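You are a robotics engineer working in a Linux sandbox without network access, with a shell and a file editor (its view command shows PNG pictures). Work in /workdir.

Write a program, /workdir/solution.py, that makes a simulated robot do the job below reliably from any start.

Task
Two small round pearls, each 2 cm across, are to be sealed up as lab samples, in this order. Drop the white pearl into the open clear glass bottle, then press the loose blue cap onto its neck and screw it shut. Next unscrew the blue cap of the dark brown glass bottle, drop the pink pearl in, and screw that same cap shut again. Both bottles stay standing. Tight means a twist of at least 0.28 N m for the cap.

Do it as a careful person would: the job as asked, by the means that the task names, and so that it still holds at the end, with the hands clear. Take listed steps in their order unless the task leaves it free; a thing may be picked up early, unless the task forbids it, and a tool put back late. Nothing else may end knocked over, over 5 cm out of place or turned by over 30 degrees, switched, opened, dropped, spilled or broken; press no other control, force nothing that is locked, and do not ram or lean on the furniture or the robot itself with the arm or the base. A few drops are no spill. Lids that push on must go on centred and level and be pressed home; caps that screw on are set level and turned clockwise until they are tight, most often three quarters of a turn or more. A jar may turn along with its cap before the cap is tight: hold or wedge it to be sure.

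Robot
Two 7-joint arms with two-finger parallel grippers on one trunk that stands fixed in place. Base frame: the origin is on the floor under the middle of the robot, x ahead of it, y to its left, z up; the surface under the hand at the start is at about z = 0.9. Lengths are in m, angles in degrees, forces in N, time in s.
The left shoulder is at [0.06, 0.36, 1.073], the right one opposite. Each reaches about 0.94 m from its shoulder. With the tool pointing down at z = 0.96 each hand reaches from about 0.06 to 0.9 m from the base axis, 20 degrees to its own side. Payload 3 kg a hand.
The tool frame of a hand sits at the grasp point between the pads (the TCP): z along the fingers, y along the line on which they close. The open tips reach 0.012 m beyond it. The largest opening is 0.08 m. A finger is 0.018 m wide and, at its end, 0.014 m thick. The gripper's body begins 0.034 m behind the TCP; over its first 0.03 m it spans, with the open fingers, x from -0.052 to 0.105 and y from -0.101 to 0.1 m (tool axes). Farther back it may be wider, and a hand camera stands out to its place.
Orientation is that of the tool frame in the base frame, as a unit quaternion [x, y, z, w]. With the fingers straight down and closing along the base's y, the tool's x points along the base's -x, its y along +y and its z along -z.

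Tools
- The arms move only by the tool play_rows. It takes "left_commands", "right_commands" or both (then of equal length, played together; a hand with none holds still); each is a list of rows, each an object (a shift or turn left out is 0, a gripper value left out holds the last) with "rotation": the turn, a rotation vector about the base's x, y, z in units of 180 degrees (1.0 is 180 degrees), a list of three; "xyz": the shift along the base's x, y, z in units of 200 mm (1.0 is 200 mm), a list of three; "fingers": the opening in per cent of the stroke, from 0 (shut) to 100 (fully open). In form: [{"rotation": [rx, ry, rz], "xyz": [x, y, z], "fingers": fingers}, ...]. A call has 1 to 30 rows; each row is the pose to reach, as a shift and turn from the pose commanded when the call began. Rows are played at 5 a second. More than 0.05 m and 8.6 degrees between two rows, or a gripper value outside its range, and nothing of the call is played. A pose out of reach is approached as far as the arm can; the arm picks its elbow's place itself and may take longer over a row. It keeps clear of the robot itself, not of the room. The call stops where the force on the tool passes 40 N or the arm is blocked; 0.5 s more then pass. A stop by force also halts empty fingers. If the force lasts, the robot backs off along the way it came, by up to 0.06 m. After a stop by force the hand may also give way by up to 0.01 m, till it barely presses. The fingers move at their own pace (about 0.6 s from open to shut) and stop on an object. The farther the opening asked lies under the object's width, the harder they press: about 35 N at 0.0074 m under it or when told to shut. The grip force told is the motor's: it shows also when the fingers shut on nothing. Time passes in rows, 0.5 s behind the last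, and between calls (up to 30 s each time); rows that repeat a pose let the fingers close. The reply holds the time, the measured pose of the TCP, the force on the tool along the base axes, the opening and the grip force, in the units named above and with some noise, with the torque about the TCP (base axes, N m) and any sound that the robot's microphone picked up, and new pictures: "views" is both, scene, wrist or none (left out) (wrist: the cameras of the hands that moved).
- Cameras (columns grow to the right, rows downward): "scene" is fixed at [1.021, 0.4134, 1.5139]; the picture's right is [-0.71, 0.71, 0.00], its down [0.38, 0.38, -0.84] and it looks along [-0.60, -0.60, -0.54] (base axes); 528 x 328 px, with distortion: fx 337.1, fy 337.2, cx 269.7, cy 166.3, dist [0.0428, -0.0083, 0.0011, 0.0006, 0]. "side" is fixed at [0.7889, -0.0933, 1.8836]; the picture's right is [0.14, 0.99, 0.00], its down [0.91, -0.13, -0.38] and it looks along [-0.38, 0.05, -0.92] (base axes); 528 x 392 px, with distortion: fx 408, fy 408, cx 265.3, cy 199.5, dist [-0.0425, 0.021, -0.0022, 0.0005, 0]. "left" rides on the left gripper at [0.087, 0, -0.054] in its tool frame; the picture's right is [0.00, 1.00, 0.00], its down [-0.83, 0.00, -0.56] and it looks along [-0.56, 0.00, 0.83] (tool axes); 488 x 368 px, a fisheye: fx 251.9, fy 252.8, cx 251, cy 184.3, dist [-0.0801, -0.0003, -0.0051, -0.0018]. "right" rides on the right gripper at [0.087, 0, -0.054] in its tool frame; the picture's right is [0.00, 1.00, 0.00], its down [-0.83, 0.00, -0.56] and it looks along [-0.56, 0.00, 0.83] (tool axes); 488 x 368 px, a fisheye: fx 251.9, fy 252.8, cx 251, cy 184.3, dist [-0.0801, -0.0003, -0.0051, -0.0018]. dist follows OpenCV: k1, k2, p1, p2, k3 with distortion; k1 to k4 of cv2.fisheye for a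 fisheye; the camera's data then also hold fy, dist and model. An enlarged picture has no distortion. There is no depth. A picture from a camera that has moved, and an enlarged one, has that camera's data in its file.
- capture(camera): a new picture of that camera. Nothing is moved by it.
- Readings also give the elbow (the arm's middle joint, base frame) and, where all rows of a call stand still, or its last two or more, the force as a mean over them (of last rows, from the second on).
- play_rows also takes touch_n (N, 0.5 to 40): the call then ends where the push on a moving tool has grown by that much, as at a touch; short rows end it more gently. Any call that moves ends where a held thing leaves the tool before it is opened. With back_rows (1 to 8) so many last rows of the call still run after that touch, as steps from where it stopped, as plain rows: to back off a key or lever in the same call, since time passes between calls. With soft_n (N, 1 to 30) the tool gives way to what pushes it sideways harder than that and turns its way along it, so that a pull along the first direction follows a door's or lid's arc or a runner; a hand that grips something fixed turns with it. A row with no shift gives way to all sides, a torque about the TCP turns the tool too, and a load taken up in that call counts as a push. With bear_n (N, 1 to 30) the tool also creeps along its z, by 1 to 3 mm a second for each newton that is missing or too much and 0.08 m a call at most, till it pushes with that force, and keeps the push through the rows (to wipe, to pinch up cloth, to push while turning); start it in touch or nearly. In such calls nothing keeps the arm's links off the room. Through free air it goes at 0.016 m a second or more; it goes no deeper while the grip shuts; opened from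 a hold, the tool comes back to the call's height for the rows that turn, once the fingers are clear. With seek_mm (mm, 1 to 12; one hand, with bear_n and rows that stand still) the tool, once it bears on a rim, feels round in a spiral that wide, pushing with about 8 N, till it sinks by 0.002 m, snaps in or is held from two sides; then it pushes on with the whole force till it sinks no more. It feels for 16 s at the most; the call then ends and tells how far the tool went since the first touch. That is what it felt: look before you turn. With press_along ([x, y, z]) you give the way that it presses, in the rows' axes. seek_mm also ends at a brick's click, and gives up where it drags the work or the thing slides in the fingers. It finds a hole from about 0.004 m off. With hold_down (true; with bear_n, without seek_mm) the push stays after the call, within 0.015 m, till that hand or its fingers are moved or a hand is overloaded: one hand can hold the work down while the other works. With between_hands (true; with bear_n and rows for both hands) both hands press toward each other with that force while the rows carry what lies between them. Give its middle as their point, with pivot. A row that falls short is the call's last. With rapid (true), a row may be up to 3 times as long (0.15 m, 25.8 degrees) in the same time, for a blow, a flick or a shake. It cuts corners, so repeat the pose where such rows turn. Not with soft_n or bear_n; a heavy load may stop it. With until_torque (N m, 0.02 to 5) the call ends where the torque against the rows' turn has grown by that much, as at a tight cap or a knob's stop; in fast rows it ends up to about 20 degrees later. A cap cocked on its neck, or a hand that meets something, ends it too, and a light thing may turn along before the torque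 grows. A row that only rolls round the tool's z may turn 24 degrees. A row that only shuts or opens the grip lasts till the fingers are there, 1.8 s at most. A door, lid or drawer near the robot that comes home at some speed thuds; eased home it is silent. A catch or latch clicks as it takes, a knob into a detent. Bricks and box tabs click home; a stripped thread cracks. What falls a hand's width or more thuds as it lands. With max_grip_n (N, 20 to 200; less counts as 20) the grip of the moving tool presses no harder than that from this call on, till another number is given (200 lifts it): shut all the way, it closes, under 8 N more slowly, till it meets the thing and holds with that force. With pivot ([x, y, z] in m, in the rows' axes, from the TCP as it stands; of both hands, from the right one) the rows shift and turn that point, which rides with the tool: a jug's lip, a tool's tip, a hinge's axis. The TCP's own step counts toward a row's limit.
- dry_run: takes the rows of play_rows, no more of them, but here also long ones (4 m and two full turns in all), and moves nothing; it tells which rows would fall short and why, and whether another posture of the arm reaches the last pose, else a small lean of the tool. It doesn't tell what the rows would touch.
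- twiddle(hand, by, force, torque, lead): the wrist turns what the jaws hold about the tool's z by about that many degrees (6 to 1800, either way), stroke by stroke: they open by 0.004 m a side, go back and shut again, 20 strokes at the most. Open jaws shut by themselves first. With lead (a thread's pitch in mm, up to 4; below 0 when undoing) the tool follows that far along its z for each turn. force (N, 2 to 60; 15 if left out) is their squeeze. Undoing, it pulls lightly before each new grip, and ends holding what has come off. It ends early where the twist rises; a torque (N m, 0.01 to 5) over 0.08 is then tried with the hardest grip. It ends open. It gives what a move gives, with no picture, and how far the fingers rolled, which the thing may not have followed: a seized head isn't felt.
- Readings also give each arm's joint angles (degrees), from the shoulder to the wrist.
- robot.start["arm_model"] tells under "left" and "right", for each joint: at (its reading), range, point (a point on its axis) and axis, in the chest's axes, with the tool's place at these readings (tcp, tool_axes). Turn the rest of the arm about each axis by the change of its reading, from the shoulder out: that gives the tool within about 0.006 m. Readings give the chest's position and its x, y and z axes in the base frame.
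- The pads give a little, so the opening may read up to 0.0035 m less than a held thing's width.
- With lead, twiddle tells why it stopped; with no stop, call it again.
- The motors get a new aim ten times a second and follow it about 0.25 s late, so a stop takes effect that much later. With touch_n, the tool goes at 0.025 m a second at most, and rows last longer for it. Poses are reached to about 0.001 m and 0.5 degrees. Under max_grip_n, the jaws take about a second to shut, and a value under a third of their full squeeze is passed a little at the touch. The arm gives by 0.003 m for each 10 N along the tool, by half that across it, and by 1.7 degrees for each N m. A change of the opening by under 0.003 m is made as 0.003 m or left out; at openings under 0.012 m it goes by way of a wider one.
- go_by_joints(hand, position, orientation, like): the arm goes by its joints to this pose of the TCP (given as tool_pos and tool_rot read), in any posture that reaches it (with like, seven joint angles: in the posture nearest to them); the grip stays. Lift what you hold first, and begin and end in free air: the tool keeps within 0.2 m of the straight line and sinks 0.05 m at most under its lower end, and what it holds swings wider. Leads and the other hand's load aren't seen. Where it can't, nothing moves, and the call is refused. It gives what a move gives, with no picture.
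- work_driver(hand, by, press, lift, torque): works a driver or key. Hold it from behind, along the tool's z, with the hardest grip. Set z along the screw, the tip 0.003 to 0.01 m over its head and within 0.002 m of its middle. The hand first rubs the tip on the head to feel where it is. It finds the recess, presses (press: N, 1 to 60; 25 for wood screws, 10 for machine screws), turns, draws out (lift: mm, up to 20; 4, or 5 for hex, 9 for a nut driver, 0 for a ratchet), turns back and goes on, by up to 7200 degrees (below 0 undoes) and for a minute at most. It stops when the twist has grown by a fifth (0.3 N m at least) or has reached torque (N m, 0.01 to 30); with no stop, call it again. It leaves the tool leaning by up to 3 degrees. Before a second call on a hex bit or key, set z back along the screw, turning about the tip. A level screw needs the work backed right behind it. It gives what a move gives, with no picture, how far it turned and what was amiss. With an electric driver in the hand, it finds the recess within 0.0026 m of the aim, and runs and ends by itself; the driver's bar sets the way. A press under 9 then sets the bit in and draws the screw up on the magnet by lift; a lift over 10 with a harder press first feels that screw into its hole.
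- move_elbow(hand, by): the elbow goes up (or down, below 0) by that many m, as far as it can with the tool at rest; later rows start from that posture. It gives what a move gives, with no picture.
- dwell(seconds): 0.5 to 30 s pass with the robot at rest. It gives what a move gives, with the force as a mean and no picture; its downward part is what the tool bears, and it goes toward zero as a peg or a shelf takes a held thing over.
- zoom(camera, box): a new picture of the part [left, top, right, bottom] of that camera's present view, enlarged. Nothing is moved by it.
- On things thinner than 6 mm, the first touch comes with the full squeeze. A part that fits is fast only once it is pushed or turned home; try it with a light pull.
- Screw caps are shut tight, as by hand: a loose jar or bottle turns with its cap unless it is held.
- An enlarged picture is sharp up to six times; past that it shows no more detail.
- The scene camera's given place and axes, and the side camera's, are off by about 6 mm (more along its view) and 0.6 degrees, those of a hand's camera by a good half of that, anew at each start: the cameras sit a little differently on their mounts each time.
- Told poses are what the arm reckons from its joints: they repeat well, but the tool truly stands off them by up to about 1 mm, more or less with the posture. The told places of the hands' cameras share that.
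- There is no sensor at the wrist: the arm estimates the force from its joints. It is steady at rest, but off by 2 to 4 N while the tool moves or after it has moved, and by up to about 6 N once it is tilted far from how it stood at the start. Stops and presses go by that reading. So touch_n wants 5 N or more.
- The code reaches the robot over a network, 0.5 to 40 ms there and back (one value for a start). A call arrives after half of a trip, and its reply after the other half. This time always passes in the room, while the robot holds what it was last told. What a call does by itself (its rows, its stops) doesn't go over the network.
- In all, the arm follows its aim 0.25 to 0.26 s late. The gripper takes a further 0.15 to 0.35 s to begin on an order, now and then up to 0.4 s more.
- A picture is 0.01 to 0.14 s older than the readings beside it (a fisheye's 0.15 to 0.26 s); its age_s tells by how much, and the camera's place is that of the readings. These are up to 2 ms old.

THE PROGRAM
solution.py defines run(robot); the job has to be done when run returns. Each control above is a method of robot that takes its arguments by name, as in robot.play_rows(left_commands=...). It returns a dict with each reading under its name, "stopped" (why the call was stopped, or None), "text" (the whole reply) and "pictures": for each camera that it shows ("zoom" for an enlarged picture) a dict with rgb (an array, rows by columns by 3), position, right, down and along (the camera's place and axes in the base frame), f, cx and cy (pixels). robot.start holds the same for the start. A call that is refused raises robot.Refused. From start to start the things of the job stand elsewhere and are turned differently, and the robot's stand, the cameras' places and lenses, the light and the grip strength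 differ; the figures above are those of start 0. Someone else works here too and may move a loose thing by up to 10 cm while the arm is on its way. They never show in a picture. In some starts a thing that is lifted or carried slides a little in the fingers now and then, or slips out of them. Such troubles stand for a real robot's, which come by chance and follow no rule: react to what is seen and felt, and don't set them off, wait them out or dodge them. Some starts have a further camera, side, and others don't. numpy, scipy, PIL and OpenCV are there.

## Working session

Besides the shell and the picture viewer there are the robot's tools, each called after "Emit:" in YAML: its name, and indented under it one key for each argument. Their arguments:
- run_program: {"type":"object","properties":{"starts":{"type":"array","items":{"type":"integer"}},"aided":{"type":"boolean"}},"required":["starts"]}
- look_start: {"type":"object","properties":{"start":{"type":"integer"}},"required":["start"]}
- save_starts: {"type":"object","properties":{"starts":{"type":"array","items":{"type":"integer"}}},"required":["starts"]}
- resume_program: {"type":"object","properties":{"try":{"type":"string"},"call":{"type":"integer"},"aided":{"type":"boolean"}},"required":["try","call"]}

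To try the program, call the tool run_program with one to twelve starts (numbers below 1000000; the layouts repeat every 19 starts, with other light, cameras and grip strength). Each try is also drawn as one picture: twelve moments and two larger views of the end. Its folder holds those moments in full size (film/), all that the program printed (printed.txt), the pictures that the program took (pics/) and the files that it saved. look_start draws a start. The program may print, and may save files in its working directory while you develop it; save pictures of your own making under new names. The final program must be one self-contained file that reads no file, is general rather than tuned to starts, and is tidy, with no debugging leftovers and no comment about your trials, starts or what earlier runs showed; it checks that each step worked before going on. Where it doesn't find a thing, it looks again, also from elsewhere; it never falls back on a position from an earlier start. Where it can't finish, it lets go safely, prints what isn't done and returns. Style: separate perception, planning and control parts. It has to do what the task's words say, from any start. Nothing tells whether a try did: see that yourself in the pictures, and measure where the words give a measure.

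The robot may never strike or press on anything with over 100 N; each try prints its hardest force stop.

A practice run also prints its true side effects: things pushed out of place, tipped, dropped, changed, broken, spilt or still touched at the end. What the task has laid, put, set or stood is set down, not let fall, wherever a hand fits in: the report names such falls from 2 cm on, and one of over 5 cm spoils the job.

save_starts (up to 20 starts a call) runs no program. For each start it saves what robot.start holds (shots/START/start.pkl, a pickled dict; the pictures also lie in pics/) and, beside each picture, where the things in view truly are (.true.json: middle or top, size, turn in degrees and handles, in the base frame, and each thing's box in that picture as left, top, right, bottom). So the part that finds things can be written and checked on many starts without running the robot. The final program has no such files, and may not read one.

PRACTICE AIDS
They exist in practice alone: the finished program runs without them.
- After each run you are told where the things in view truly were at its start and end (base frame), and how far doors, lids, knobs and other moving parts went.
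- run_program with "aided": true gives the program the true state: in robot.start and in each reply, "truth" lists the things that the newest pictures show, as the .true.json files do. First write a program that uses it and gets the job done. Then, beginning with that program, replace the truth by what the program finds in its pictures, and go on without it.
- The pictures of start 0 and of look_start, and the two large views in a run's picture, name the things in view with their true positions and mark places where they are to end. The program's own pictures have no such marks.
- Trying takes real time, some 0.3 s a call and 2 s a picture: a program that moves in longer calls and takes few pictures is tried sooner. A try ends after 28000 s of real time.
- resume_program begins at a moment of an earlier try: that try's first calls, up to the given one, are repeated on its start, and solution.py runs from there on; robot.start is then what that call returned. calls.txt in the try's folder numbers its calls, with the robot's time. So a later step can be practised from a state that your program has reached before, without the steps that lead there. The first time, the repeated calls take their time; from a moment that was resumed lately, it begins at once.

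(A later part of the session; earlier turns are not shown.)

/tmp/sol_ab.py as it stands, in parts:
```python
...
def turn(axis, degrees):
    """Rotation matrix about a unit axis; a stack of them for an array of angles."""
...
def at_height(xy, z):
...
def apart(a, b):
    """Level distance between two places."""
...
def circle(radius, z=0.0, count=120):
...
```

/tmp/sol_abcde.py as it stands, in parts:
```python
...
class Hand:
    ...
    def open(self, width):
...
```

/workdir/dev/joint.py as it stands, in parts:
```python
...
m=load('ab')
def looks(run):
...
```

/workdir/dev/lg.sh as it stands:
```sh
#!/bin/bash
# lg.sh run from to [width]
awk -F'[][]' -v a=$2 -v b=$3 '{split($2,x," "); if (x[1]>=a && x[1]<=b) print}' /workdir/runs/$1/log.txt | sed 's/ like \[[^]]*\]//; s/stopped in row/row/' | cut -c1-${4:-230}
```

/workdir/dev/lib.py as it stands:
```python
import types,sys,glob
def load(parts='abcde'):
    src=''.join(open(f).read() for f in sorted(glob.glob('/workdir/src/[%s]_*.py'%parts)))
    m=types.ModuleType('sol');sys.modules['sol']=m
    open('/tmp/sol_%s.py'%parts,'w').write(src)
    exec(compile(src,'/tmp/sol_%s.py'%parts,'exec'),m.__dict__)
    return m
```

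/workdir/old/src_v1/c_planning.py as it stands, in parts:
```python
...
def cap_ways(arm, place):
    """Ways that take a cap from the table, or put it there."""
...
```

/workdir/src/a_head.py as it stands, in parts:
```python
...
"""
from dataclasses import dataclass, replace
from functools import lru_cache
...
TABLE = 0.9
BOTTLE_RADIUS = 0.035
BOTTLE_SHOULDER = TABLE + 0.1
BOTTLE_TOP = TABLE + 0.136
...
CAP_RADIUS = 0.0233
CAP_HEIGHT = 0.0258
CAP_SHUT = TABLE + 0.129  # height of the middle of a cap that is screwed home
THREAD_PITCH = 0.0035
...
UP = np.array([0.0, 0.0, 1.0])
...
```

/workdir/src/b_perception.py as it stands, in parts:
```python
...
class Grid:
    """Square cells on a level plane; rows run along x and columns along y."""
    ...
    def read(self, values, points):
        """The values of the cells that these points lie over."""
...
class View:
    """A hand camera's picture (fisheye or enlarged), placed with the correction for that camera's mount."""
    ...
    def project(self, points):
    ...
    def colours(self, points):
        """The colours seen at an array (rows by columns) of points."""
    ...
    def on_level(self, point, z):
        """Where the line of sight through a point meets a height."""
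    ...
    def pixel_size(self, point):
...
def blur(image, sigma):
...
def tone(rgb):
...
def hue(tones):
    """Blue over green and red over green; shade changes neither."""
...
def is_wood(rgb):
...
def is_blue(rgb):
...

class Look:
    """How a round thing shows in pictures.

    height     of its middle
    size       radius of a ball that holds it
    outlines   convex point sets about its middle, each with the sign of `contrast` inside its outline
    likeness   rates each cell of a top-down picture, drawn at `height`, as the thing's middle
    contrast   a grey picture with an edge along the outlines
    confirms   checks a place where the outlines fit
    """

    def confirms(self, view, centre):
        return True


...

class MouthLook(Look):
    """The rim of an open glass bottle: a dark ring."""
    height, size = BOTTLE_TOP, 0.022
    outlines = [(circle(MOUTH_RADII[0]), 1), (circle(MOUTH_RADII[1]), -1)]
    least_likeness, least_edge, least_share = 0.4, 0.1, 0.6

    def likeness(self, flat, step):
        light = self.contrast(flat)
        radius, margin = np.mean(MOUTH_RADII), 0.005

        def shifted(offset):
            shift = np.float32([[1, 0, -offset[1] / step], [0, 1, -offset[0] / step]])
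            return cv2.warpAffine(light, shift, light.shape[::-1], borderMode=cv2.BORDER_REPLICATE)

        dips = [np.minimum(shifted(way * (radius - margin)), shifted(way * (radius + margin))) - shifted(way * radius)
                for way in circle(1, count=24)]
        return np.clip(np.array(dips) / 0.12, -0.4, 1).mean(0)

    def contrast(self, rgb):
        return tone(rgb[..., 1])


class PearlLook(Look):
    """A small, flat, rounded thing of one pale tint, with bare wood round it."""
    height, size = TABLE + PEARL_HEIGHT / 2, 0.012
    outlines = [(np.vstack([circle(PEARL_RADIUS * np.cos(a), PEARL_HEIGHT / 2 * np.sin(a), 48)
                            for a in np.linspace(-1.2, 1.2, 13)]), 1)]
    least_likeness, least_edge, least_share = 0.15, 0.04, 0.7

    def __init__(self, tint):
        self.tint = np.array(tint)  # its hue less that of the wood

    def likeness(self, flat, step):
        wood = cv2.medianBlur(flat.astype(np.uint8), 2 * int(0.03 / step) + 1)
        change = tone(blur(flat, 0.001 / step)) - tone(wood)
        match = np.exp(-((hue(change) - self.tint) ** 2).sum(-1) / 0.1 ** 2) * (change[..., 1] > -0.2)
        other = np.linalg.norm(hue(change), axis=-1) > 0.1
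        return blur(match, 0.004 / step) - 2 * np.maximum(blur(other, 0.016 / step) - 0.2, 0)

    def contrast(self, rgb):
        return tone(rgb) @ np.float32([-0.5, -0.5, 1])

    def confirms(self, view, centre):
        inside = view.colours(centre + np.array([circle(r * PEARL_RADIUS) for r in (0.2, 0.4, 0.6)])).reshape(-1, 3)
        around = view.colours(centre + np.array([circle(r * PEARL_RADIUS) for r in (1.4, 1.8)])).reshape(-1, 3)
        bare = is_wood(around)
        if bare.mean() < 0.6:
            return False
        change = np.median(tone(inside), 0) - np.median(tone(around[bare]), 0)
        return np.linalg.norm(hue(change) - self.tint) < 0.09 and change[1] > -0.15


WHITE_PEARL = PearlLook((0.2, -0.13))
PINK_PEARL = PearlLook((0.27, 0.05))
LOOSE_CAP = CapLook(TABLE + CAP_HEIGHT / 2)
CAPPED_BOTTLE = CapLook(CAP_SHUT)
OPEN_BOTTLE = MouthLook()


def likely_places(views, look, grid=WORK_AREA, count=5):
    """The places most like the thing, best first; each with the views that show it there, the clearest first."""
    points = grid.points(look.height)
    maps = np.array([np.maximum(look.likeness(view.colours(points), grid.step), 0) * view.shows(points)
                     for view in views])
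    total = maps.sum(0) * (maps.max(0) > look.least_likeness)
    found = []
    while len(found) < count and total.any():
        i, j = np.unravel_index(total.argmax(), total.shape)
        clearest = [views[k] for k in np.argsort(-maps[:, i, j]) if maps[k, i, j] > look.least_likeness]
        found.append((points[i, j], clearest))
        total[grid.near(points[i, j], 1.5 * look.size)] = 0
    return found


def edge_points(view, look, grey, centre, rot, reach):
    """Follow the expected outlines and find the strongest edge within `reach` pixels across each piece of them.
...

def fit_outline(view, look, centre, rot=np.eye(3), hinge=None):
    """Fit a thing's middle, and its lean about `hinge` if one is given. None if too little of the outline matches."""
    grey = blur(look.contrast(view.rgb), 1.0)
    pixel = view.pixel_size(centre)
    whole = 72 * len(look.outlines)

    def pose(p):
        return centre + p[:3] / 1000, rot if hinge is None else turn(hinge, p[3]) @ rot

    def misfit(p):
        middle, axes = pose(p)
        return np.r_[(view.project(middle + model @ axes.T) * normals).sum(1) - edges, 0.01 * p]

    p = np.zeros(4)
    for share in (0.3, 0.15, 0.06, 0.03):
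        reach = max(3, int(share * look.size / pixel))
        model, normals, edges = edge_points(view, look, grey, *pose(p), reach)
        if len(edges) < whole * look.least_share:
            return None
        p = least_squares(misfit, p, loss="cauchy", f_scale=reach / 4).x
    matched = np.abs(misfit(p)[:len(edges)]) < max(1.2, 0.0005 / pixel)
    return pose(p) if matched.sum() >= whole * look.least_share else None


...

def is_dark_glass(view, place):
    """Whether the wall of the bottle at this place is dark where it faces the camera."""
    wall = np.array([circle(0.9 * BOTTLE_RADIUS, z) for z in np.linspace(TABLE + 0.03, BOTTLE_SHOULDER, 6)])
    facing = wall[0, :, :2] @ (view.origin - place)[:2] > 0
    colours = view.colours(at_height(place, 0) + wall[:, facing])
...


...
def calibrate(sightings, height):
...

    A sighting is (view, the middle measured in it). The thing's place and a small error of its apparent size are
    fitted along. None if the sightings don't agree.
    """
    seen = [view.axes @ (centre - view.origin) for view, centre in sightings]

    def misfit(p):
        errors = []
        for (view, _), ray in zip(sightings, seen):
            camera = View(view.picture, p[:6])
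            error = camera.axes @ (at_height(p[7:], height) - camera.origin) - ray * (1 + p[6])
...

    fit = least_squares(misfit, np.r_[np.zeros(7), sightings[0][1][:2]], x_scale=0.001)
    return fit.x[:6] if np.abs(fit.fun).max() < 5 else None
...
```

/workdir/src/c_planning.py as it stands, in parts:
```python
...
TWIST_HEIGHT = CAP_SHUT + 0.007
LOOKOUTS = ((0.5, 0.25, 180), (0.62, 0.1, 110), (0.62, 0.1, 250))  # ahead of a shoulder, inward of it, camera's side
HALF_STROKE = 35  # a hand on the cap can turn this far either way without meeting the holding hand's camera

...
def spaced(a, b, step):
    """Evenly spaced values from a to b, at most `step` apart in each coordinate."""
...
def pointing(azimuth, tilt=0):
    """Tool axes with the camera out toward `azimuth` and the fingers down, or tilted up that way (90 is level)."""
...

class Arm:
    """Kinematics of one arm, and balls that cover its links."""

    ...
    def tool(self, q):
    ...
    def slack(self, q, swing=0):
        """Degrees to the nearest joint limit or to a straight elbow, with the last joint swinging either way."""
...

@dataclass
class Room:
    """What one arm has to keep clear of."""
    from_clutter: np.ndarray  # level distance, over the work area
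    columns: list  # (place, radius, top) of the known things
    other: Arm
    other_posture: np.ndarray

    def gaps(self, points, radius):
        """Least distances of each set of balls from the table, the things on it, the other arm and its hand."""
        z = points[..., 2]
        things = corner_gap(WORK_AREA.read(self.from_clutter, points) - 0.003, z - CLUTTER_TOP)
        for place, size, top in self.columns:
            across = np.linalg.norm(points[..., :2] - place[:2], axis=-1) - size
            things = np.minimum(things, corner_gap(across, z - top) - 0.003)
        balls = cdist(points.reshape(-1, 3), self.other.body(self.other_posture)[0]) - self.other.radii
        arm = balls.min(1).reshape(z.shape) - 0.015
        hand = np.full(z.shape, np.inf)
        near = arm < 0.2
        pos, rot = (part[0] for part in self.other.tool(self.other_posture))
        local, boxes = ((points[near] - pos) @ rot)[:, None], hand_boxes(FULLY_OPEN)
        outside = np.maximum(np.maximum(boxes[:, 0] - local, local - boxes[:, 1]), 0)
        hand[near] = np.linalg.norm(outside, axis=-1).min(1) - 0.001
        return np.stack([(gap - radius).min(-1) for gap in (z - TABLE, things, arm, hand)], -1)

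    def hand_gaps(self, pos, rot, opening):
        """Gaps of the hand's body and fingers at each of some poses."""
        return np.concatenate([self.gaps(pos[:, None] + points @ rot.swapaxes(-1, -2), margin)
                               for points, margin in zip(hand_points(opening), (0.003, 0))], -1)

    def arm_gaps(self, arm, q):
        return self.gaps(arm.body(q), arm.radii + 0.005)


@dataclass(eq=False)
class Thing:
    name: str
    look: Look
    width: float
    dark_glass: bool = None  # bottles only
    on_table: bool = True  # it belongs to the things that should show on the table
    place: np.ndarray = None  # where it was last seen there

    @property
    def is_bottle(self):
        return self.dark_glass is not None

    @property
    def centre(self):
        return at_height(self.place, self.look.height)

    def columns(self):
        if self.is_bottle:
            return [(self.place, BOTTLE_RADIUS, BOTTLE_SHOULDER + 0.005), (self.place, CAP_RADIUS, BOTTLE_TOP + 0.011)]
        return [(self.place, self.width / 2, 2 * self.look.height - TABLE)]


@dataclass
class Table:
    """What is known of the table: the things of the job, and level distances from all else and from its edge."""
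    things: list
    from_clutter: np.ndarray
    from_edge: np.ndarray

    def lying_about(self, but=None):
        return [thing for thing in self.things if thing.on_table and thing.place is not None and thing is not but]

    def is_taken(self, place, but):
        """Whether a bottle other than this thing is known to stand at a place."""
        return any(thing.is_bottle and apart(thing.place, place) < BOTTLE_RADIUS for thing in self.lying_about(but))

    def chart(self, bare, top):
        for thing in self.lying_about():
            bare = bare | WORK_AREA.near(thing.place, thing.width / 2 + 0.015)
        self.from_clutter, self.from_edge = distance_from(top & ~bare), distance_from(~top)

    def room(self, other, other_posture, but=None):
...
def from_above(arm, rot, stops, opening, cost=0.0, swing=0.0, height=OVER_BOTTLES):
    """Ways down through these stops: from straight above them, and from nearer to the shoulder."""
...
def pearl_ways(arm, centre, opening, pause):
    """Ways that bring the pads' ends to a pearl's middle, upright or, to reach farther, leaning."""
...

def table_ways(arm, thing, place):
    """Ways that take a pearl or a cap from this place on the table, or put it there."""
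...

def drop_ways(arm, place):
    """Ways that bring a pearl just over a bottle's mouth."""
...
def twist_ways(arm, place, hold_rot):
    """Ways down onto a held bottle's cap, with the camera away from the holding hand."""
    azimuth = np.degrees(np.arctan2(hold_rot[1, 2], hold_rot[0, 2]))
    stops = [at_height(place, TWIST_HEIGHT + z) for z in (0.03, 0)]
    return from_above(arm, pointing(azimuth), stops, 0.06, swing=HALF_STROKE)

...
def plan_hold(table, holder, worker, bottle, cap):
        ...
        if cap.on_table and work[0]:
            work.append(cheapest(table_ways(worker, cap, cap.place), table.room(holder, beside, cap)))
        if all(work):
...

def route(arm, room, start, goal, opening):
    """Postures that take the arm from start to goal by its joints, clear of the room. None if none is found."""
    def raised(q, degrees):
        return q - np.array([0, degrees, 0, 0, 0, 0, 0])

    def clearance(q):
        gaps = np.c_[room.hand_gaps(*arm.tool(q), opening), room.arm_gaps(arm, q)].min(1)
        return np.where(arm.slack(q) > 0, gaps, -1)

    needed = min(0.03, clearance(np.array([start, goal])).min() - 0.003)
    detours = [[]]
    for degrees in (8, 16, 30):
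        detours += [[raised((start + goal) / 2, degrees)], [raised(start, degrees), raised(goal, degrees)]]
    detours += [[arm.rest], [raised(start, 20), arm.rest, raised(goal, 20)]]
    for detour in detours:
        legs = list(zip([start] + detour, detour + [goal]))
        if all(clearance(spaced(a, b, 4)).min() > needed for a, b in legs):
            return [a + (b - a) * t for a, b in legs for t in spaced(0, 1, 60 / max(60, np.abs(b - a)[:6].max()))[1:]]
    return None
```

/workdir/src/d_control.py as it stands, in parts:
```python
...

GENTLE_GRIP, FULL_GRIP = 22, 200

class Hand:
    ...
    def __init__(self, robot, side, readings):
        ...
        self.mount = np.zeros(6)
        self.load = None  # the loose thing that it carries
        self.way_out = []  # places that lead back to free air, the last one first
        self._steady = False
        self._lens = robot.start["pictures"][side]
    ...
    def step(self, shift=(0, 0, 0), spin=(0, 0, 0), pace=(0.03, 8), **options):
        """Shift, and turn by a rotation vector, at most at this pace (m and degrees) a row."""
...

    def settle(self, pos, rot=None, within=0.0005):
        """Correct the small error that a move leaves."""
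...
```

View /workdir/view/a.png

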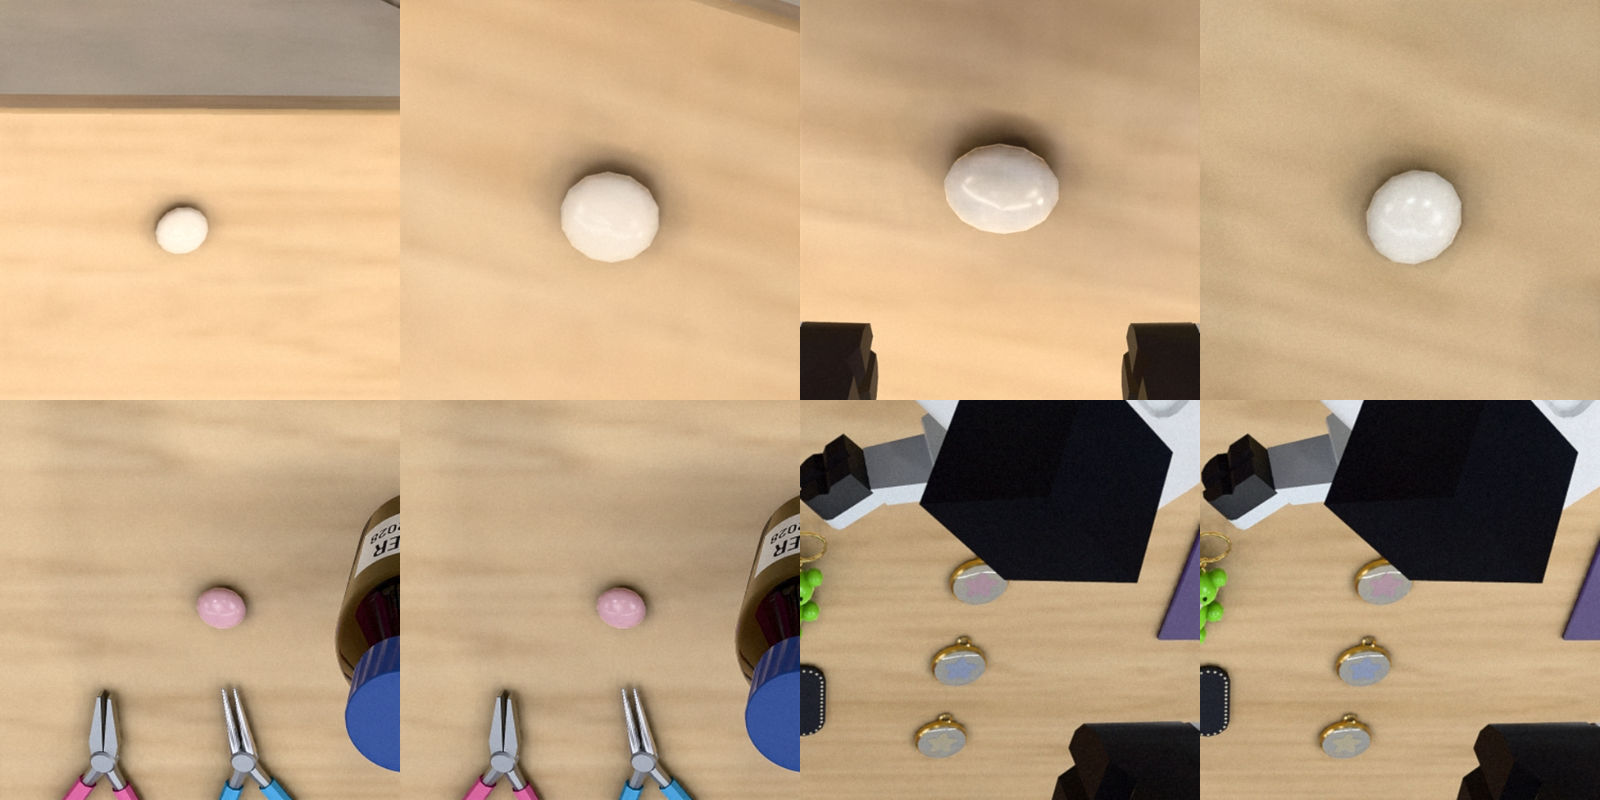

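```bash
cd /workdir && cp -r src old/src_v2 && python3 - <<'E'
import re
p='src/b_perception.py';s=open(p).read()
a=s.index('class Look:');b=s.index('class MouthLook')
s=s[:a]+'''@dataclass
class Sighting:
    """The pose of a thing whose outline was fitted in a view."""
    view: View
    centre: np.ndarray
    rot: np.ndarray
    share: float  # of the outline that matches the picture

    def rings(self, radii, z=0.0):
        """The colours along circles about the thing's axis."""
        return self.view.colours(self.centre + np.array([circle(radius, z) for radius in radii]) @ self.rot.T)


class Look:
    """How a round thing shows in pictures.

    height     of its middle
    size       radius of a ball that holds it
    outlines   convex point sets about its middle, each with the sign of `contrast` inside its outline
    likeness   rates each cell of a top-down picture, drawn at `height`, as the thing's middle
    contrast   a grey picture with an edge along the outlines
    confirms   checks a sighting by its colours
    axis       the direction from the thing's foot to its top
    """
    rots, hinge = [np.eye(3)], None  # how it may lie, and the axis about which that is free
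    roughness = 0.0005

    def confirms(self, seen):
        return True

    def axis(self, seen):
        return UP


class CapLook(Look):
    """A blue cylinder, standing on either end."""
    size = 0.027
    outlines = [(np.vstack([circle(CAP_RADIUS, z) for z in (-CAP_HEIGHT / 2, CAP_HEIGHT / 2)]), 1)]
    least_likeness, least_edge, least_share = 0.2, 12, 0.6

    def __init__(self, height):
        self.height = height

    def likeness(self, flat, step):
        blue = is_blue(flat)
        return blur(blue, 0.014 / step) - blur(blue, 0.035 / step)

    def contrast(self, rgb):
        return rgb[..., 2] - rgb[..., :2].mean(-1)

    def confirms(self, seen):
        return is_blue(seen.rings([0.3 * CAP_RADIUS, 0.6 * CAP_RADIUS])).mean() > 0.6

    def axis(self, seen):
        """The end that faces the camera is the opening if it shows a light rim round a dark inside."""
        facing = np.sign(seen.rot[:, 2] @ (seen.view.origin - seen.centre))
        light = tone(seen.rings(CAP_RADIUS * np.array([0.75, 0.8, 0.9, 0.93, 0.96]), facing * CAP_HEIGHT / 2))[..., 2]
        hollow = np.median(light[2:].max(0) - light[:2].mean(0)) > 0.15
        return seen.rot[:, 2] * (-facing if hollow else facing)


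class TippedCapLook(CapLook):
    """A blue cylinder that lies on its side."""
    rots, hinge = turn(UP, np.arange(0, 180, 30)) @ turn((0, 1, 0), 90), UP


'''+s[b:]
a=s.index('class PearlLook');b=s.index('def likely_places')
s=s[:a]+'''class PearlLook(Look):
    """A small, flat, rounded thing of one pale tint, with bare wood round it."""
    height, size, roughness = TABLE + PEARL_HEIGHT / 2, 0.012, 0.0009
    outlines = [(np.vstack([circle(PEARL_RADIUS * np.cos(a), PEARL_HEIGHT / 2 * np.sin(a), 48)
                            for a in np.linspace(-1.2, 1.2, 13)]), 1)]
    least_likeness, least_edge, least_share = 0.15, 0.04, 0.7

    def __init__(self, tint, least_light):
        self.tint, self.least_light = np.array(tint), least_light  # its hue and its green tone, less those of the wood

    def likeness(self, flat, step):
        wood = cv2.medianBlur(flat.astype(np.uint8), 2 * int(0.03 / step) + 1)
        change = tone(blur(flat, 0.001 / step)) - tone(wood)
        match = np.exp(-((hue(change) - self.tint) ** 2).sum(-1) / 0.1 ** 2) * (change[..., 1] > -0.2)
        other = np.linalg.norm(hue(change), axis=-1) > 0.1
        return blur(match, 0.004 / step) - 2 * np.maximum(blur(other, 0.016 / step) - 0.2, 0)

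    def contrast(self, rgb):
        return tone(rgb) @ np.float32([-0.5, -0.5, 1])

    def confirms(self, seen):
        inside = seen.rings(PEARL_RADIUS * np.array([0.2, 0.4, 0.6])).reshape(-1, 3)
        around = seen.rings(PEARL_RADIUS * np.array([1.4, 1.8])).reshape(-1, 3)
        bare = is_wood(around)
        if bare.mean() < 0.6:
            return False
        change = np.median(tone(inside), 0) - np.median(tone(around[bare]), 0)
        return np.linalg.norm(hue(change) - self.tint) < 0.09 and change[1] > self.least_light


WHITE_PEARL = PearlLook((0.2, -0.13), 0.03)
PINK_PEARL = PearlLook((0.27, 0.05), -0.2)
LOOSE_CAP = CapLook(TABLE + CAP_HEIGHT / 2)
TIPPED_CAP = TippedCapLook(TABLE + CAP_RADIUS)
CAPPED_BOTTLE = CapLook(CAP_SHUT)
OPEN_BOTTLE = MouthLook()


'''+s[b:]
a=s.index('def fit_outline');b=s.index('def is_dark_glass')
s=s[:a]+'''def fit_outline(view, look, centre, rot, hinge=None):
    """Fit a thing's middle, and its turn about `hinge` if one is given. None if too little of the outline matches."""
    grey = blur(look.contrast(view.rgb), 1.0)
    pixel = view.pixel_size(centre)
    whole = 72 * len(look.outlines)

    def pose(p):
        return centre + p[:3] / 1000, rot if hinge is None else turn(hinge, p[3]) @ rot

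    def misfit(p):
        middle, axes = pose(p)
        return np.r_[(view.project(middle + model @ axes.T) * normals).sum(1) - edges, 0.01 * p]

    p = np.zeros(4)
    for part in (0.3, 0.15, 0.06, 0.03):
        reach = max(3, int(max(part * look.size, look.roughness) / pixel))
        model, normals, edges = edge_points(view, look, grey, *pose(p), reach)
        if len(edges) < whole * look.least_share:
            return None
        p = least_squares(misfit, p, loss="cauchy", f_scale=reach / 4).x
    share = np.sum(np.abs(misfit(p)[:len(edges)]) < max(1.2, look.roughness / pixel)) / whole
    return Sighting(view, *pose(p), share) if share >= look.least_share else None


def measure(view, look, expected, within):
    """Sight a thing in an enlarged view, by its direction and apparent size. None if it isn't near `expected`."""
    span = within + 0.04
    grid = Grid(expected[:2] - span, expected[:2] + span, 0.001)
    size_error = 0.008 + 0.06 * (view.origin[2] - look.height)  # as the error of the height that follows from it
    for place, _ in likely_places([view], look, grid, count=3):
        fits = [fit_outline(view, look, place, rot, look.hinge) for rot in look.rots if apart(place, expected) < within]
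        fits = [seen for seen in fits if seen and abs(seen.centre[2] - look.height) < size_error and look.confirms(seen)]
        if fits:
            return max(fits, key=lambda seen: seen.share)
    return None


'''+s[b:]
s=s.replace('''    A sighting is (view, the middle measured in it). The thing's place and a small error of its apparent size are
    fitted along. None if the sightings don't agree.
    """
    seen = [view.axes @ (centre - view.origin) for view, centre in sightings]
''','''    The thing's place and a small error of its apparent size are fitted along. None if the sightings don't agree.
    """
    rays = [seen.view.axes @ (seen.centre - seen.view.origin) for seen in sightings]
''').replace('''        for (view, _), ray in zip(sightings, seen):
            camera = View(view.picture, p[:6])''','''        for seen, ray in zip(sightings, rays):
            camera = View(seen.view.picture, p[:6])''').replace('sightings[0][1][:2]','sightings[0].centre[:2]')
open(p,'w').write(s)
E
cd dev && python3 - <<'E'
from joint import looks,m
import numpy as np
for run in ('015_start1','015_start3'):
  for l in looks(run):
    if l['look'] not in('cap','pink','white'): continue
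    v=m.View(l['picture'],np.zeros(6));v.origin=l['origin'];v.axes=l['axes'];e=l['expected']
    out=[]
    for look in {'cap':(m.LOOSE_CAP,m.TIPPED_CAP),'pink':(m.PINK_PEARL,),'white':(m.WHITE_PEARL,)}[l['look']]:
        s=m.measure(v,look,m.at_height(e,look.height),0.02)
        if s and l['look']=='cap':
            facing=np.sign(s.rot[:,2]@(v.origin-s.centre))
            light=m.tone(s.rings(m.CAP_RADIUS*np.array([0.75,0.8,0.9,0.93,0.96]),facing*m.CAP_HEIGHT/2))[...,2]
            out.append('share %.2f dz %.0f hollow %.2f blue %.2f'%(s.share,1000*(s.centre[2]-look.height),np.median(light[2:].max(0)-light[:2].mean(0)),m.is_blue(s.rings([0.3*m.CAP_RADIUS,0.6*m.CAP_RADIUS])).mean()))
        elif s:
            inside=s.rings(m.PEARL_RADIUS*np.array([0.2,0.4,0.6])).reshape(-1,3);around=s.rings(m.PEARL_RADIUS*np.array([1.4,1.8])).reshape(-1,3)
            ch=np.median(m.tone(inside),0)-np.median(m.tone(around),0)
            out.append('share %.2f %s %.2f'%(s.share,m.hue(ch).round(2),ch[1]))
        else: out.append(None)
    print(run[-1],l['call'],l['look'],'r %.2f'%np.linalg.norm(v.origin-e),l['truth']['tilt'],'was',l['found'] is not None,out)
E
```

```text
1 9 cap r 0.87 0 was True ['share 1.00 dz -15 hollow -0.04 blue 1.00', None]
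1 10 white r 0.51 0 was False ['share 1.00 [ 0.18 -0.14] 0.19']
1 11 white r 0.84 0 was True ['share 1.00 [ 0.16 -0.11] 0.18']
1 12 pink r 0.74 0 was True ['share 1.00 [0.27 0.04] -0.04']
1 63 cap r 0.58 0 was True ['share 0.99 dz -0 hollow -0.00 blue 1.00', 'share 0.75 dz -12 hollow -0.00 blue 1.00']
1 64 white r 0.51 0 was False ['share 1.00 [ 0.17 -0.13] 0.19']
1 65 white r 0.85 0 was True ['share 1.00 [ 0.17 -0.12] 0.15']
1 66 pink r 0.68 0 was True ['share 0.78 [0.23 0.06] 0.00']
1 70 white r 0.28 0 was True ['share 1.00 [ 0.17 -0.12] 0.24']
1 73 white r 0.14 0 was True ['share 1.00 [ 0.17 -0.11] 0.19']
1 99 cap r 0.58 0 was True ['share 0.99 dz -1 hollow -0.00 blue 1.00', 'share 0.75 dz -12 hollow -0.00 blue 1.00']
1 100 pink r 0.74 0 was True ['share 1.00 [0.27 0.04] -0.04']
1 122 cap r 0.58 0 was True ['share 0.99 dz -1 hollow -0.00 blue 1.00', 'share 0.75 dz -13 hollow 0.00 blue 1.00']
1 123 pink r 0.68 0 was True ['share 1.00 [0.26 0.07] -0.03']
1 137 cap r 0.27 0 was True ['share 0.94 dz 1 hollow 0.03 blue 1.00', 'share 0.85 dz -19 hollow 0.00 blue 1.00']
1 140 cap r 0.14 0 was True ['share 0.94 dz -0 hollow -0.00 blue 1.00', 'share 0.78 dz -13 hollow -0.00 blue 1.00']
1 161 cap r 0.52 180 was True ['share 1.00 dz 2 hollow 0.55 blue 1.00', 'share 0.89 dz -12 hollow 0.00 blue 1.00']
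1 162 pink r 0.68 0 was True ['share 1.00 [0.26 0.07] -0.03']
1 177 cap r 0.27 180 was True ['share 1.00 dz 2 hollow 0.57 blue 1.00', None]
1 180 cap r 0.15 180 was True ['share 1.00 dz 1 hollow 0.59 blue 1.00', 'share 0.82 dz -12 hollow 0.01 blue 1.00']
1 223 cap r 0.61 0 was True ['share 1.00 dz -1 hollow 0.47 blue 1.00', 'share 0.85 dz -16 hollow 0.01 blue 1.00']
1 224 pink r 0.68 0 was True ['share 1.00 [0.26 0.07] -0.03']
1 238 cap r 0.27 180 was True ['share 1.00 dz 2 hollow 0.55 blue 1.00', 'share 0.92 dz -16 hollow 0.00 blue 1.00']
1 241 cap r 0.14 180 was True ['share 1.00 dz 0 hollow 0.56 blue 1.00', 'share 0.74 dz -12 hollow -0.00 blue 1.00']
1 281 cap r 0.79 0 was True ['share 1.00 dz -23 hollow 0.29 blue 1.00', 'share 0.85 dz -33 hollow 0.00 blue 1.00']
1 282 pink r 0.68 0 was True ['share 0.99 [0.26 0.07] -0.03']
1 296 cap r 0.27 180 was True ['share 1.00 dz 2 hollow 0.38 blue 1.00', 'share 0.90 dz -15 hollow 0.01 blue 1.00']
1 299 cap r 0.14 180 was True ['share 1.00 dz 1 hollow 0.37 blue 1.00', 'share 0.74 dz -12 hollow 0.01 blue 1.00']
1 342 cap r 0.61 0 was True ['share 1.00 dz -1 hollow 0.50 blue 1.00', 'share 0.86 dz -15 hollow 0.01 blue 1.00']
1 343 pink r 0.68 0 was True ['share 0.99 [0.26 0.06] -0.04']
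1 357 cap r 0.27 180 was True ['share 1.00 dz 2 hollow 0.56 blue 1.00', 'share 0.79 dz -15 hollow -0.00 blue 1.00']
1 360 cap r 0.14 180 was True ['share 1.00 dz 1 hollow 0.58 blue 1.00', 'share 0.74 dz -12 hollow 0.00 blue 1.00']
1 401 cap r 0.54 0 was True ['share 1.00 dz 1 hollow 0.47 blue 1.00', 'share 0.75 dz -11 hollow 0.01 blue 1.00']
1 402 pink r 0.68 0 was True ['share 0.97 [0.26 0.07] -0.03']
1 416 cap r 0.27 180 was True ['share 0.99 dz 1 hollow 0.41 blue 1.00', 'share 0.88 dz -16 hollow 0.02 blue 1.00']
1 419 cap r 0.14 180 was True ['share 1.00 dz 1 hollow 0.47 blue 1.00', 'share 0.81 dz -12 hollow 0.01 blue 1.00']
3 9 cap r 0.59 0 was True ['share 0.97 dz -3 hollow -0.00 blue 1.00', 'share 0.89 dz -15 hollow 0.00 blue 1.00']
3 10 white r 0.73 0 was True ['share 1.00 [ 0.22 -0.13] 0.32']
3 11 pink r 0.56 0 was True ['share 1.00 [0.29 0.08] 0.04']
3 52 cap r 0.59 0 was True ['share 0.97 dz -2 hollow -0.00 blue 1.00', 'share 0.92 dz -14 hollow 0.01 blue 1.00']
3 53 white r 0.59 0 was True ['share 1.00 [ 0.21 -0.14] 0.29']
3 54 pink r 0.56 0 was True ['share 1.00 [0.29 0.09] 0.03']
3 81 cap r 0.59 0 was True ['share 0.97 dz -2 hollow -0.00 blue 1.00', 'share 0.93 dz -13 hollow 0.00 blue 1.00']
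3 82 white r 0.59 0 was True ['share 1.00 [ 0.21 -0.13] 0.27']
3 83 pink r 0.56 0 was True ['share 1.00 [0.3  0.08] 0.03']
3 87 white r 0.28 0 was True ['share 1.00 [ 0.22 -0.13] 0.29']
3 90 white r 0.13 0 was True ['share 1.00 [ 0.21 -0.13] 0.15']
3 115 cap r 0.59 0 was True ['share 0.97 dz -2 hollow -0.00 blue 1.00', 'share 0.93 dz -14 hollow 0.00 blue 1.00']
3 116 pink r 0.56 0 was True ['share 0.97 [0.28 0.08] 0.04']
3 121 cap r 0.59 0 was True ['share 0.97 dz -2 hollow -0.00 blue 1.00', 'share 0.94 dz -13 hollow 0.01 blue 1.00']
3 122 pink r 0.56 0 was True ['share 1.00 [0.29 0.08] 0.04']
3 138 cap r 0.27 0 was True ['share 0.97 dz 1 hollow 0.03 blue 1.00', 'share 0.90 dz -18 hollow 0.01 blue 1.00']
3 141 cap r 0.14 0 was True ['share 0.97 dz -0 hollow 0.01 blue 1.00', 'share 0.79 dz -13 hollow 0.01 blue 1.00']
3 260 pink r 0.68 0 was False [None]
3 265 pink r 0.68 0 was False [None]
3 270 pink r 0.68 0 was False [None]
3 275 pink r 0.68 0 was False [None]
```

```bash
cd /workdir && python3 - <<'E'
p='src/b_perception.py';s=open(p).read()
def rep(a,b,n=1):
    global s
    assert s.count(a)>=1,a
    s=s.replace(a,b)
rep('''    view: View
    centre: np.ndarray
    rot: np.ndarray
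    share: float  # of the outline that matches the picture

''','''    view: View
    look: "Look"
    centre: np.ndarray  # by its direction and apparent size
    rot: np.ndarray
    share: float  # of the outline that matches the picture

    @property
    def rise(self):
        """How far it seems to be above the height at which it belongs."""
        return self.centre[2] - self.look.height_at(self.rot[:, 2])

    @property
    def place(self):
        """Where it is if it is at that height; this is more exact than `centre`."""
        return self.view.on_level(self.centre, self.centre[2] - self.rise)[:2]

''')
rep('''    height     of its middle
''','''    height     of its middle when it is upright
''')
rep('''    contrast   a grey picture with an edge along the outlines
    confirms   checks a sighting by its colours
    axis       the direction from the thing's foot to its top
    """
    rots, hinge = [np.eye(3)], None  # how it may lie, and the axis about which that is free
    roughness = 0.0005

    def confirms(self, seen):
        return True

    def axis(self, seen):
        return UP
''','''    contrast   a grey picture with an edge along the outlines
    """
    poses = [(np.eye(3), None)]  # how it may lie, each with the axis about which that is free
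    roughness = 0.0005

    def height_at(self, axis):
        return self.height

    def confirms(self, seen):
        """Whether a sighting has the right colours."""
        return True

    def axis(self, seen):
        """The direction from the thing's foot to its top."""
        return UP
''')
rep('''    """A blue cylinder, standing on either end."""
    size = 0.027
''','''    """A blue cylinder on a bottle."""
    height, size = CAP_SHUT, 0.027
''')
rep('''    def __init__(self, height):
        self.height = height

''','')
a=s.index('''    def axis(self, seen):
        """The end that faces''');b=s.index('class MouthLook')
s=s[:a]+'''
class LooseCapLook(CapLook):
    """A blue cylinder on the table, on either end or on its side."""
    height = TABLE + CAP_HEIGHT / 2
    poses = Look.poses + [(turn(UP, yaw) @ turn((0, 1, 0), 90), UP) for yaw in range(0, 180, 30)]

    def height_at(self, axis):
        return TABLE + abs(axis[2]) * CAP_HEIGHT / 2 + np.hypot(*axis[:2]) * CAP_RADIUS

    def axis(self, seen):
        """The end that faces the camera is the opening if it shows a light rim round a dark inside."""
        facing = np.sign(seen.rot[:, 2] @ (seen.view.origin - seen.centre))
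        light = tone(seen.rings(CAP_RADIUS * np.array([0.75, 0.8, 0.9, 0.93, 0.96]), facing * CAP_HEIGHT / 2))[..., 2]
        hollow = np.median(light[2:].max(0) - light[:2].mean(0)) > 0.15
        return seen.rot[:, 2] * (-facing if hollow else facing)


'''+s[b:]
rep('''LOOSE_CAP = CapLook(TABLE + CAP_HEIGHT / 2)
TIPPED_CAP = TippedCapLook(TABLE + CAP_RADIUS)
CAPPED_BOTTLE = CapLook(CAP_SHUT)
''','''LOOSE_CAP = LooseCapLook()
CAPPED_BOTTLE = CapLook()
''')
rep('Sighting(view, *pose(p), share)','Sighting(view, look, *pose(p), share)')
a=s.index('def measure');b=s.index('def is_dark_glass')
s=s[:a]+'''def measure(view, look, expected, within):
    """Sight a thing in an enlarged view. None if it isn't near `expected`."""
    span = within + 0.04
    grid = Grid(expected[:2] - span, expected[:2] + span, 0.001)
    most_rise = 0.008 + 0.06 * (view.origin[2] - look.height)
    for place, _ in likely_places([view], look, grid, count=3):
        if apart(place, expected) < within:
            fits = [fit_outline(view, look, view.on_level(place, look.height_at(rot[:, 2])), rot, hinge)
                    for rot, hinge in look.poses]
            if fits := [seen for seen in fits if seen and abs(seen.rise) < most_rise and look.confirms(seen)]:
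                return max(fits, key=lambda seen: seen.share - 0.3 * abs(seen.rise) / most_rise)
    return None


'''+s[b:]
open(p,'w').write(s)

p='src/c_planning.py';s=open(p).read()
rep('''HALF_STROKE = 35''','''TILT_RANGE = (-25, 55)  # of a hand that holds a cap on the table
CAP_IN_HAND = np.array([0, 0, 0.005])  # where a cap's middle is meant to be, in the tool frame
HALF_STROKE = 35''')
rep('''class Arm:
    """Kinematics''','''def azimuth_of(direction):
    return np.degrees(np.arctan2(direction[1], direction[0]))


class Arm:
    """Kinematics''')
rep('''    place: np.ndarray = None  # where it was last seen there

    @property
    def is_bottle(self):
        return self.dark_glass is not None

    @property
    def centre(self):
        return at_height(self.place, self.look.height)

    def columns(self):
        if self.is_bottle:
            return [(self.place, BOTTLE_RADIUS, BOTTLE_SHOULDER + 0.005), (self.place, CAP_RADIUS, BOTTLE_TOP + 0.011)]
        return [(self.place, self.width / 2, 2 * self.look.height - TABLE)]
''','''    place: np.ndarray = None  # where it was last seen there
    axis: np.ndarray = field(default_factory=UP.copy)  # and how it lay

    @property
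    def is_bottle(self):
        return self.dark_glass is not None

    @property
    def is_upright(self):
        return self.axis[2] > 0.5

    @property
    def centre(self):
        return at_height(self.place, self.look.height_at(self.axis))

    def note(self, seen):
        self.look, self.place, self.axis = seen.look, seen.place, seen.look.axis(seen)

    def columns(self):
        if self.is_bottle:
            return [(self.place, BOTTLE_RADIUS, BOTTLE_SHOULDER + 0.005), (self.place, CAP_RADIUS, BOTTLE_TOP + 0.011)]
        return [(self.place, self.width / 2, 2 * self.centre[2] - TABLE)]


@dataclass
class Grasp:
    """How a cap sits between the fingers, in the tool frame."""
    centre: np.ndarray
    axis: np.ndarray

    @property
    def tilt(self):
        """The hand's tilt at which the cap is upright."""
        return np.degrees(np.arctan2(self.axis[0], -self.axis[2]))
''')
a=s.index('def table_ways');b=s.index('def drop_ways')
s=s[:a]+'''def cap_ways(arm, centre, rot, in_hand=CAP_IN_HAND, cost=0.0):
    pos = centre - rot @ in_hand
    return from_above(arm, rot, [pos + 0.055 * UP, pos], 0.066, cost)


def pick_ways(arm, thing):
    """Ways to take a pearl or a cap from the table; a fallen cap so that the hand can then tilt it toward upright."""
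    if thing.look is not LOOSE_CAP:
        return pearl_ways(arm, thing.centre, 0.04, pause=0.04)
    if abs(thing.axis[2]) < 0.5:
        rots = [pointing(azimuth_of(thing.axis), -10), pointing(azimuth_of(-thing.axis), 40)]
    else:
        rots = [pointing(azimuth, 0 if thing.is_upright else TILT_RANGE[0]) for azimuth in range(0, 360, 15)]
    return [way for rot in rots for way in cap_ways(arm, thing.centre, rot)]


def put_ways(arm, thing, spot, grasp):
    """Ways to set a pearl or a cap on the table; the cap as near to upright as the hand can tilt."""
    if thing.look is not LOOSE_CAP:
        return pearl_ways(arm, at_height(spot, thing.look.height), 0.04, pause=0.04)
    ways = []
    for azimuth, lean in product(range(0, 360, 15), (0, 20, -20)):
        rot = pointing(azimuth, np.clip(grasp.tilt - lean, *TILT_RANGE))
        centre = at_height(spot, LOOSE_CAP.height_at(rot @ grasp.axis))
        ways += cap_ways(arm, centre, rot, grasp.centre, cost=abs(lean) / 4)
    return ways


'''+s[b:]
rep('''    azimuth = np.degrees(np.arctan2(hold_rot[1, 2], hold_rot[0, 2]))
    stops = [at_height(place, TWIST_HEIGHT + z) for z in (0.03, 0)]
    return from_above(arm, pointing(azimuth), stops''','''    stops = [at_height(place, TWIST_HEIGHT + z) for z in (0.03, 0)]
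    return from_above(arm, pointing(azimuth_of(hold_rot[:, 2])), stops''')
rep('table_ways(worker, cap, cap.place)','pick_ways(worker, cap)')
a=s.index('def route')
s=s[:a]+'''def route(arm, room, start, goal, opening):
    """Postures that take the arm from start to goal by its joints, clear of the room. None if none is found."""
    def raised(q, degrees):
        return q - np.array([0, degrees, 0, 0, 0, 0, 0])

    def gaps(q):
        return np.c_[room.hand_gaps(*arm.tool(q), opening), room.arm_gaps(arm, q)].min(0)

    middle = (start + goal) / 2
    detours = [[]]
    for degrees in (8, 16, 30):
        detours += [[raised(middle, degrees)], [raised(start, degrees), raised(goal, degrees)]]
    detours += [[arm.rest], [raised(start, 20), arm.rest, raised(goal, 20)]]
    scatter = np.random.default_rng(0).normal(size=(200, 7)) * np.linspace(8, 30, 200)[:, None]
    detours += [[via] for via in raised(middle, 10) + scatter if arm.slack(via) > 3]

    wanted = np.minimum(gaps(np.array([start, goal])) - 0.003, 0.03)
    best, least_lack = None, 0.02
    for detour in detours:
        legs = list(zip([start] + detour, detour + [goal]))
        path = np.vstack([spaced(a, b, 4) for a, b in legs])
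        left = gaps(path)
        lack = (wanted - left).max()
        if lack < least_lack and (left > np.minimum(wanted, 0.005)).all() and arm.slack(path[1:]).min() > 0:
            best, least_lack = legs, lack
        if least_lack <= 0:
            break
    return best and [a + (b - a) * t for a, b in best
                     for t in spaced(0, 1, 60 / max(60, np.abs(b - a)[:6].max()))[1:]]
'''
open(p,'w').write(s)
p='src/a_head.py';s=open(p).read()
rep('import dataclass, replace','import dataclass, field, replace')
open(p,'w').write(s)

p='src/d_control.py';s=open(p).read()
rep('GENTLE_GRIP, FULL_GRIP = 22, 200','GENTLE_GRIP, FIRM_GRIP, FULL_GRIP = 20, 30, 200')
rep('''        self.load = None  # the loose thing that it carries
''','''        self.load = None  # the loose thing that it carries
        self.grasp = None  # how that sits between the fingers, if it is a cap
''')
rep('''    def settle(self''','''    def screw(self, angle, **options):
        """Turn counter-clockwise, as seen from above, and follow a cap's thread."""
        return self.step(THREAD_PITCH * angle / 360 * UP, angle * UP, **options)

    def settle(self''')
open(p,'w').write(s)
E
grep -n "joint\|range" start0/*.txt 2>/dev/null | head; python3 -c "
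import pickle;s=pickle.load(open('/workdir/shots/1/start.pkl','rb'));print(s['arm_model']['left']['range'],s['arm_model']['right']['range'])"; grep -n "PRINT" runs/015_start3/log.txt | head -5; dev/lg.sh 015_start3 112 135 200
```

```text
[[-164.0, 164.0], [-99.0, 99.0], [-164.0, 164.0], [6.0, 174.0], [-164.0, 164.0], [-33.0, 179.0], [-209.0, 119.0]] [[-164.0, 164.0], [-99.0, 99.0], [-164.0, 164.0], [6.0, 174.0], [-164.0, 164.0], [-33.0, 179.0], [-209.0, 119.0]]
39:[43 39s] PRINT Trying to find the things and check the hand cameras: the clear bottle is not where it was seen.
112:[116 105s] PRINT Trying to screw the loose cap onto the clear bottle: no free path was found for the left arm.
260:[244 305s] PRINT Trying to screw the loose cap onto the clear bottle: the cap does not get tight.
271:[253 320s] PRINT While letting go: no free path was found for the left arm.
272:[253 320s] PRINT While letting go: no free path was found for the left arm.
[113 105s] see mouth exp [ 0.57 -0.4 ] range 0.38 [ 0.5695 -0.3986] dz -1.8 true [0.568, -0.397, 0.968] tilt 0 ERR [ 1.5 -1.6]
[114 105s] see capped exp [0.628 0.352] range 0.43 [0.6258 0.3544] dz 0.6 true [0.625, 0.354, 1.029] tilt 0 ERR [0.8 0.4]
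[115 105s] see cap exp [ 0.712 -0.222] range 0.59 [ 0.7115 -0.2223] dz -1.7 true [0.625, 0.354, 1.029] tilt 0 ERR [  86.5 -576.3]
[116 105s] see pink exp [0.652 0.248] range 0.56 [0.6523 0.2508] dz 0.9 true [0.651, 0.25, 0.906] tilt 0 ERR [1.3 0.8]
[116 105s] >> hold clear bottle
[116 105s] >> approach left clear bottle
[116 105s] PRINT Trying to screw the loose cap onto the clear bottle: no free path was found for the left arm.
[116 105s] >> let_go
[116 105s] >> close clear bottle
[116 105s] >> survey clear bottle
[119 105s] see mouth exp [ 0.57 -0.4 ] range 0.38 [ 0.5695 -0.3985] dz -1.7 true [0.568, -0.397, 0.968] tilt 0 ERR [ 1.5 -1.5]
[120 105s] see capped exp [0.626 0.352] range 0.42 [0.6258 0.3543] dz 0.5 true [0.625, 0.354, 1.029] tilt 0 ERR [0.8 0.3]
[121 105s] see cap exp [ 0.712 -0.222] range 0.59 [ 0.7115 -0.2223] dz -1.5 true [0.625, 0.354, 1.029] tilt 0 ERR [  86.5 -576.3]
[122 105s] see pink exp [0.652 0.248] range 0.56 [0.6523 0.2507] dz 4.4 true [0.651, 0.25, 0.906] tilt 0 ERR [1.3 0.7]
[122 105s] >> hold clear bottle
[122 105s] >> approach left clear bottle
[123 122s] go l [0.6745, 0.3035, 1.3275] yaw -45.5 F [-4.3, -0.3, -3.4] Tz -0.22 -0.03 w 0.08 g 0.0 q [11, 0, 5, 91, -39, 74, -22]    
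[124 124s] go l [0.7439, -0.0199, 1.304] yaw -148.7 F [-4.3, -2.2, -2.2] Tz -0.05 -0.03 w 0.08 g 0.1 q [36, 21, 0, 79, -80, 50, -39]    
[125 126s] go l [0.5375, -0.3754, 1.1455] yaw 145.0 F [-2.7, -4.2, 3.0] Tz 0.51 -0.09 w 0.08 g 0.2 q [58, 42, -1, 67, -120, 26, -55]    
[127 127s] see mouth exp [ 0.5695 -0.3985] range 0.22 [ 0.569  -0.3982] dz 0.4 true [0.568, -0.397, 0.968] tilt 0 ERR [ 1.  -1.2]
[128 129s] pl l [0.537, -0.3776, 1.0653] yaw 144.9 F [-3.1, -2.7, 1.6] Tz 0.46 -0.07 w 0.08 g 0.0 q [60, 46, -2, 69, -129, 31, -44]     
[129 130s] pl l [0.5365, -0.3761, 1.0665] yaw 145.0 F [-3.8, -3.2, 1.0] Tz 0.3 -0.04 w 0.08 g 0.1 q [60, 46, -2, 69, -129, 31, -44]     
[131 131s] see mouth exp [ 0.569  -0.3982] range 0.15 [ 0.569  -0.3983] dz 0.3 true [0.568, -0.397, 0.968] tilt 0 ERR [ 1.  -1.3]
[131 131s] << approach cost 9.1
[132 136s] pl l [0.5372, -0.3757, 0.9583] yaw 144.9 F [-3.1, -5.1, 3.0] Tz 0.49 -0.04 w 0.08 g 0.0 q [61, 55, -2, 68, -136, 36, -34]  {'touch_n': 10}   
[133 138s] pl l [0.5651, -0.3959, 0.9581] yaw 145.0 F [-5.4, -5.4, 0.0] Tz 0.66 -0.06 w 0.08 g 0.0 q [58, 64, -1, 53, -132, 31, -41]  {'touch_n': 10}   
[134 139s] pl l [0.5653, -0.3955, 0.9578] yaw 145.0 F [-3.3, -3.8, 2.8] Tz 0.45 -0.06 w 0.0684 g 42.5 q [58, 64, -1, 53, -132, 31, -41]  {'max_grip_n': 200}   
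[134 139s] >> pick right cap
[134 139s] >> approach right cap
[135 141s] pl r [0.4801, -0.396, 1.3229] yaw 0.2 F [-2.0, 0.5, 1.2] Tz 0.43 -0.05 w 0.066 g 0.0 q [-6, -21, 1, 103, 0, 98, -5]     
```

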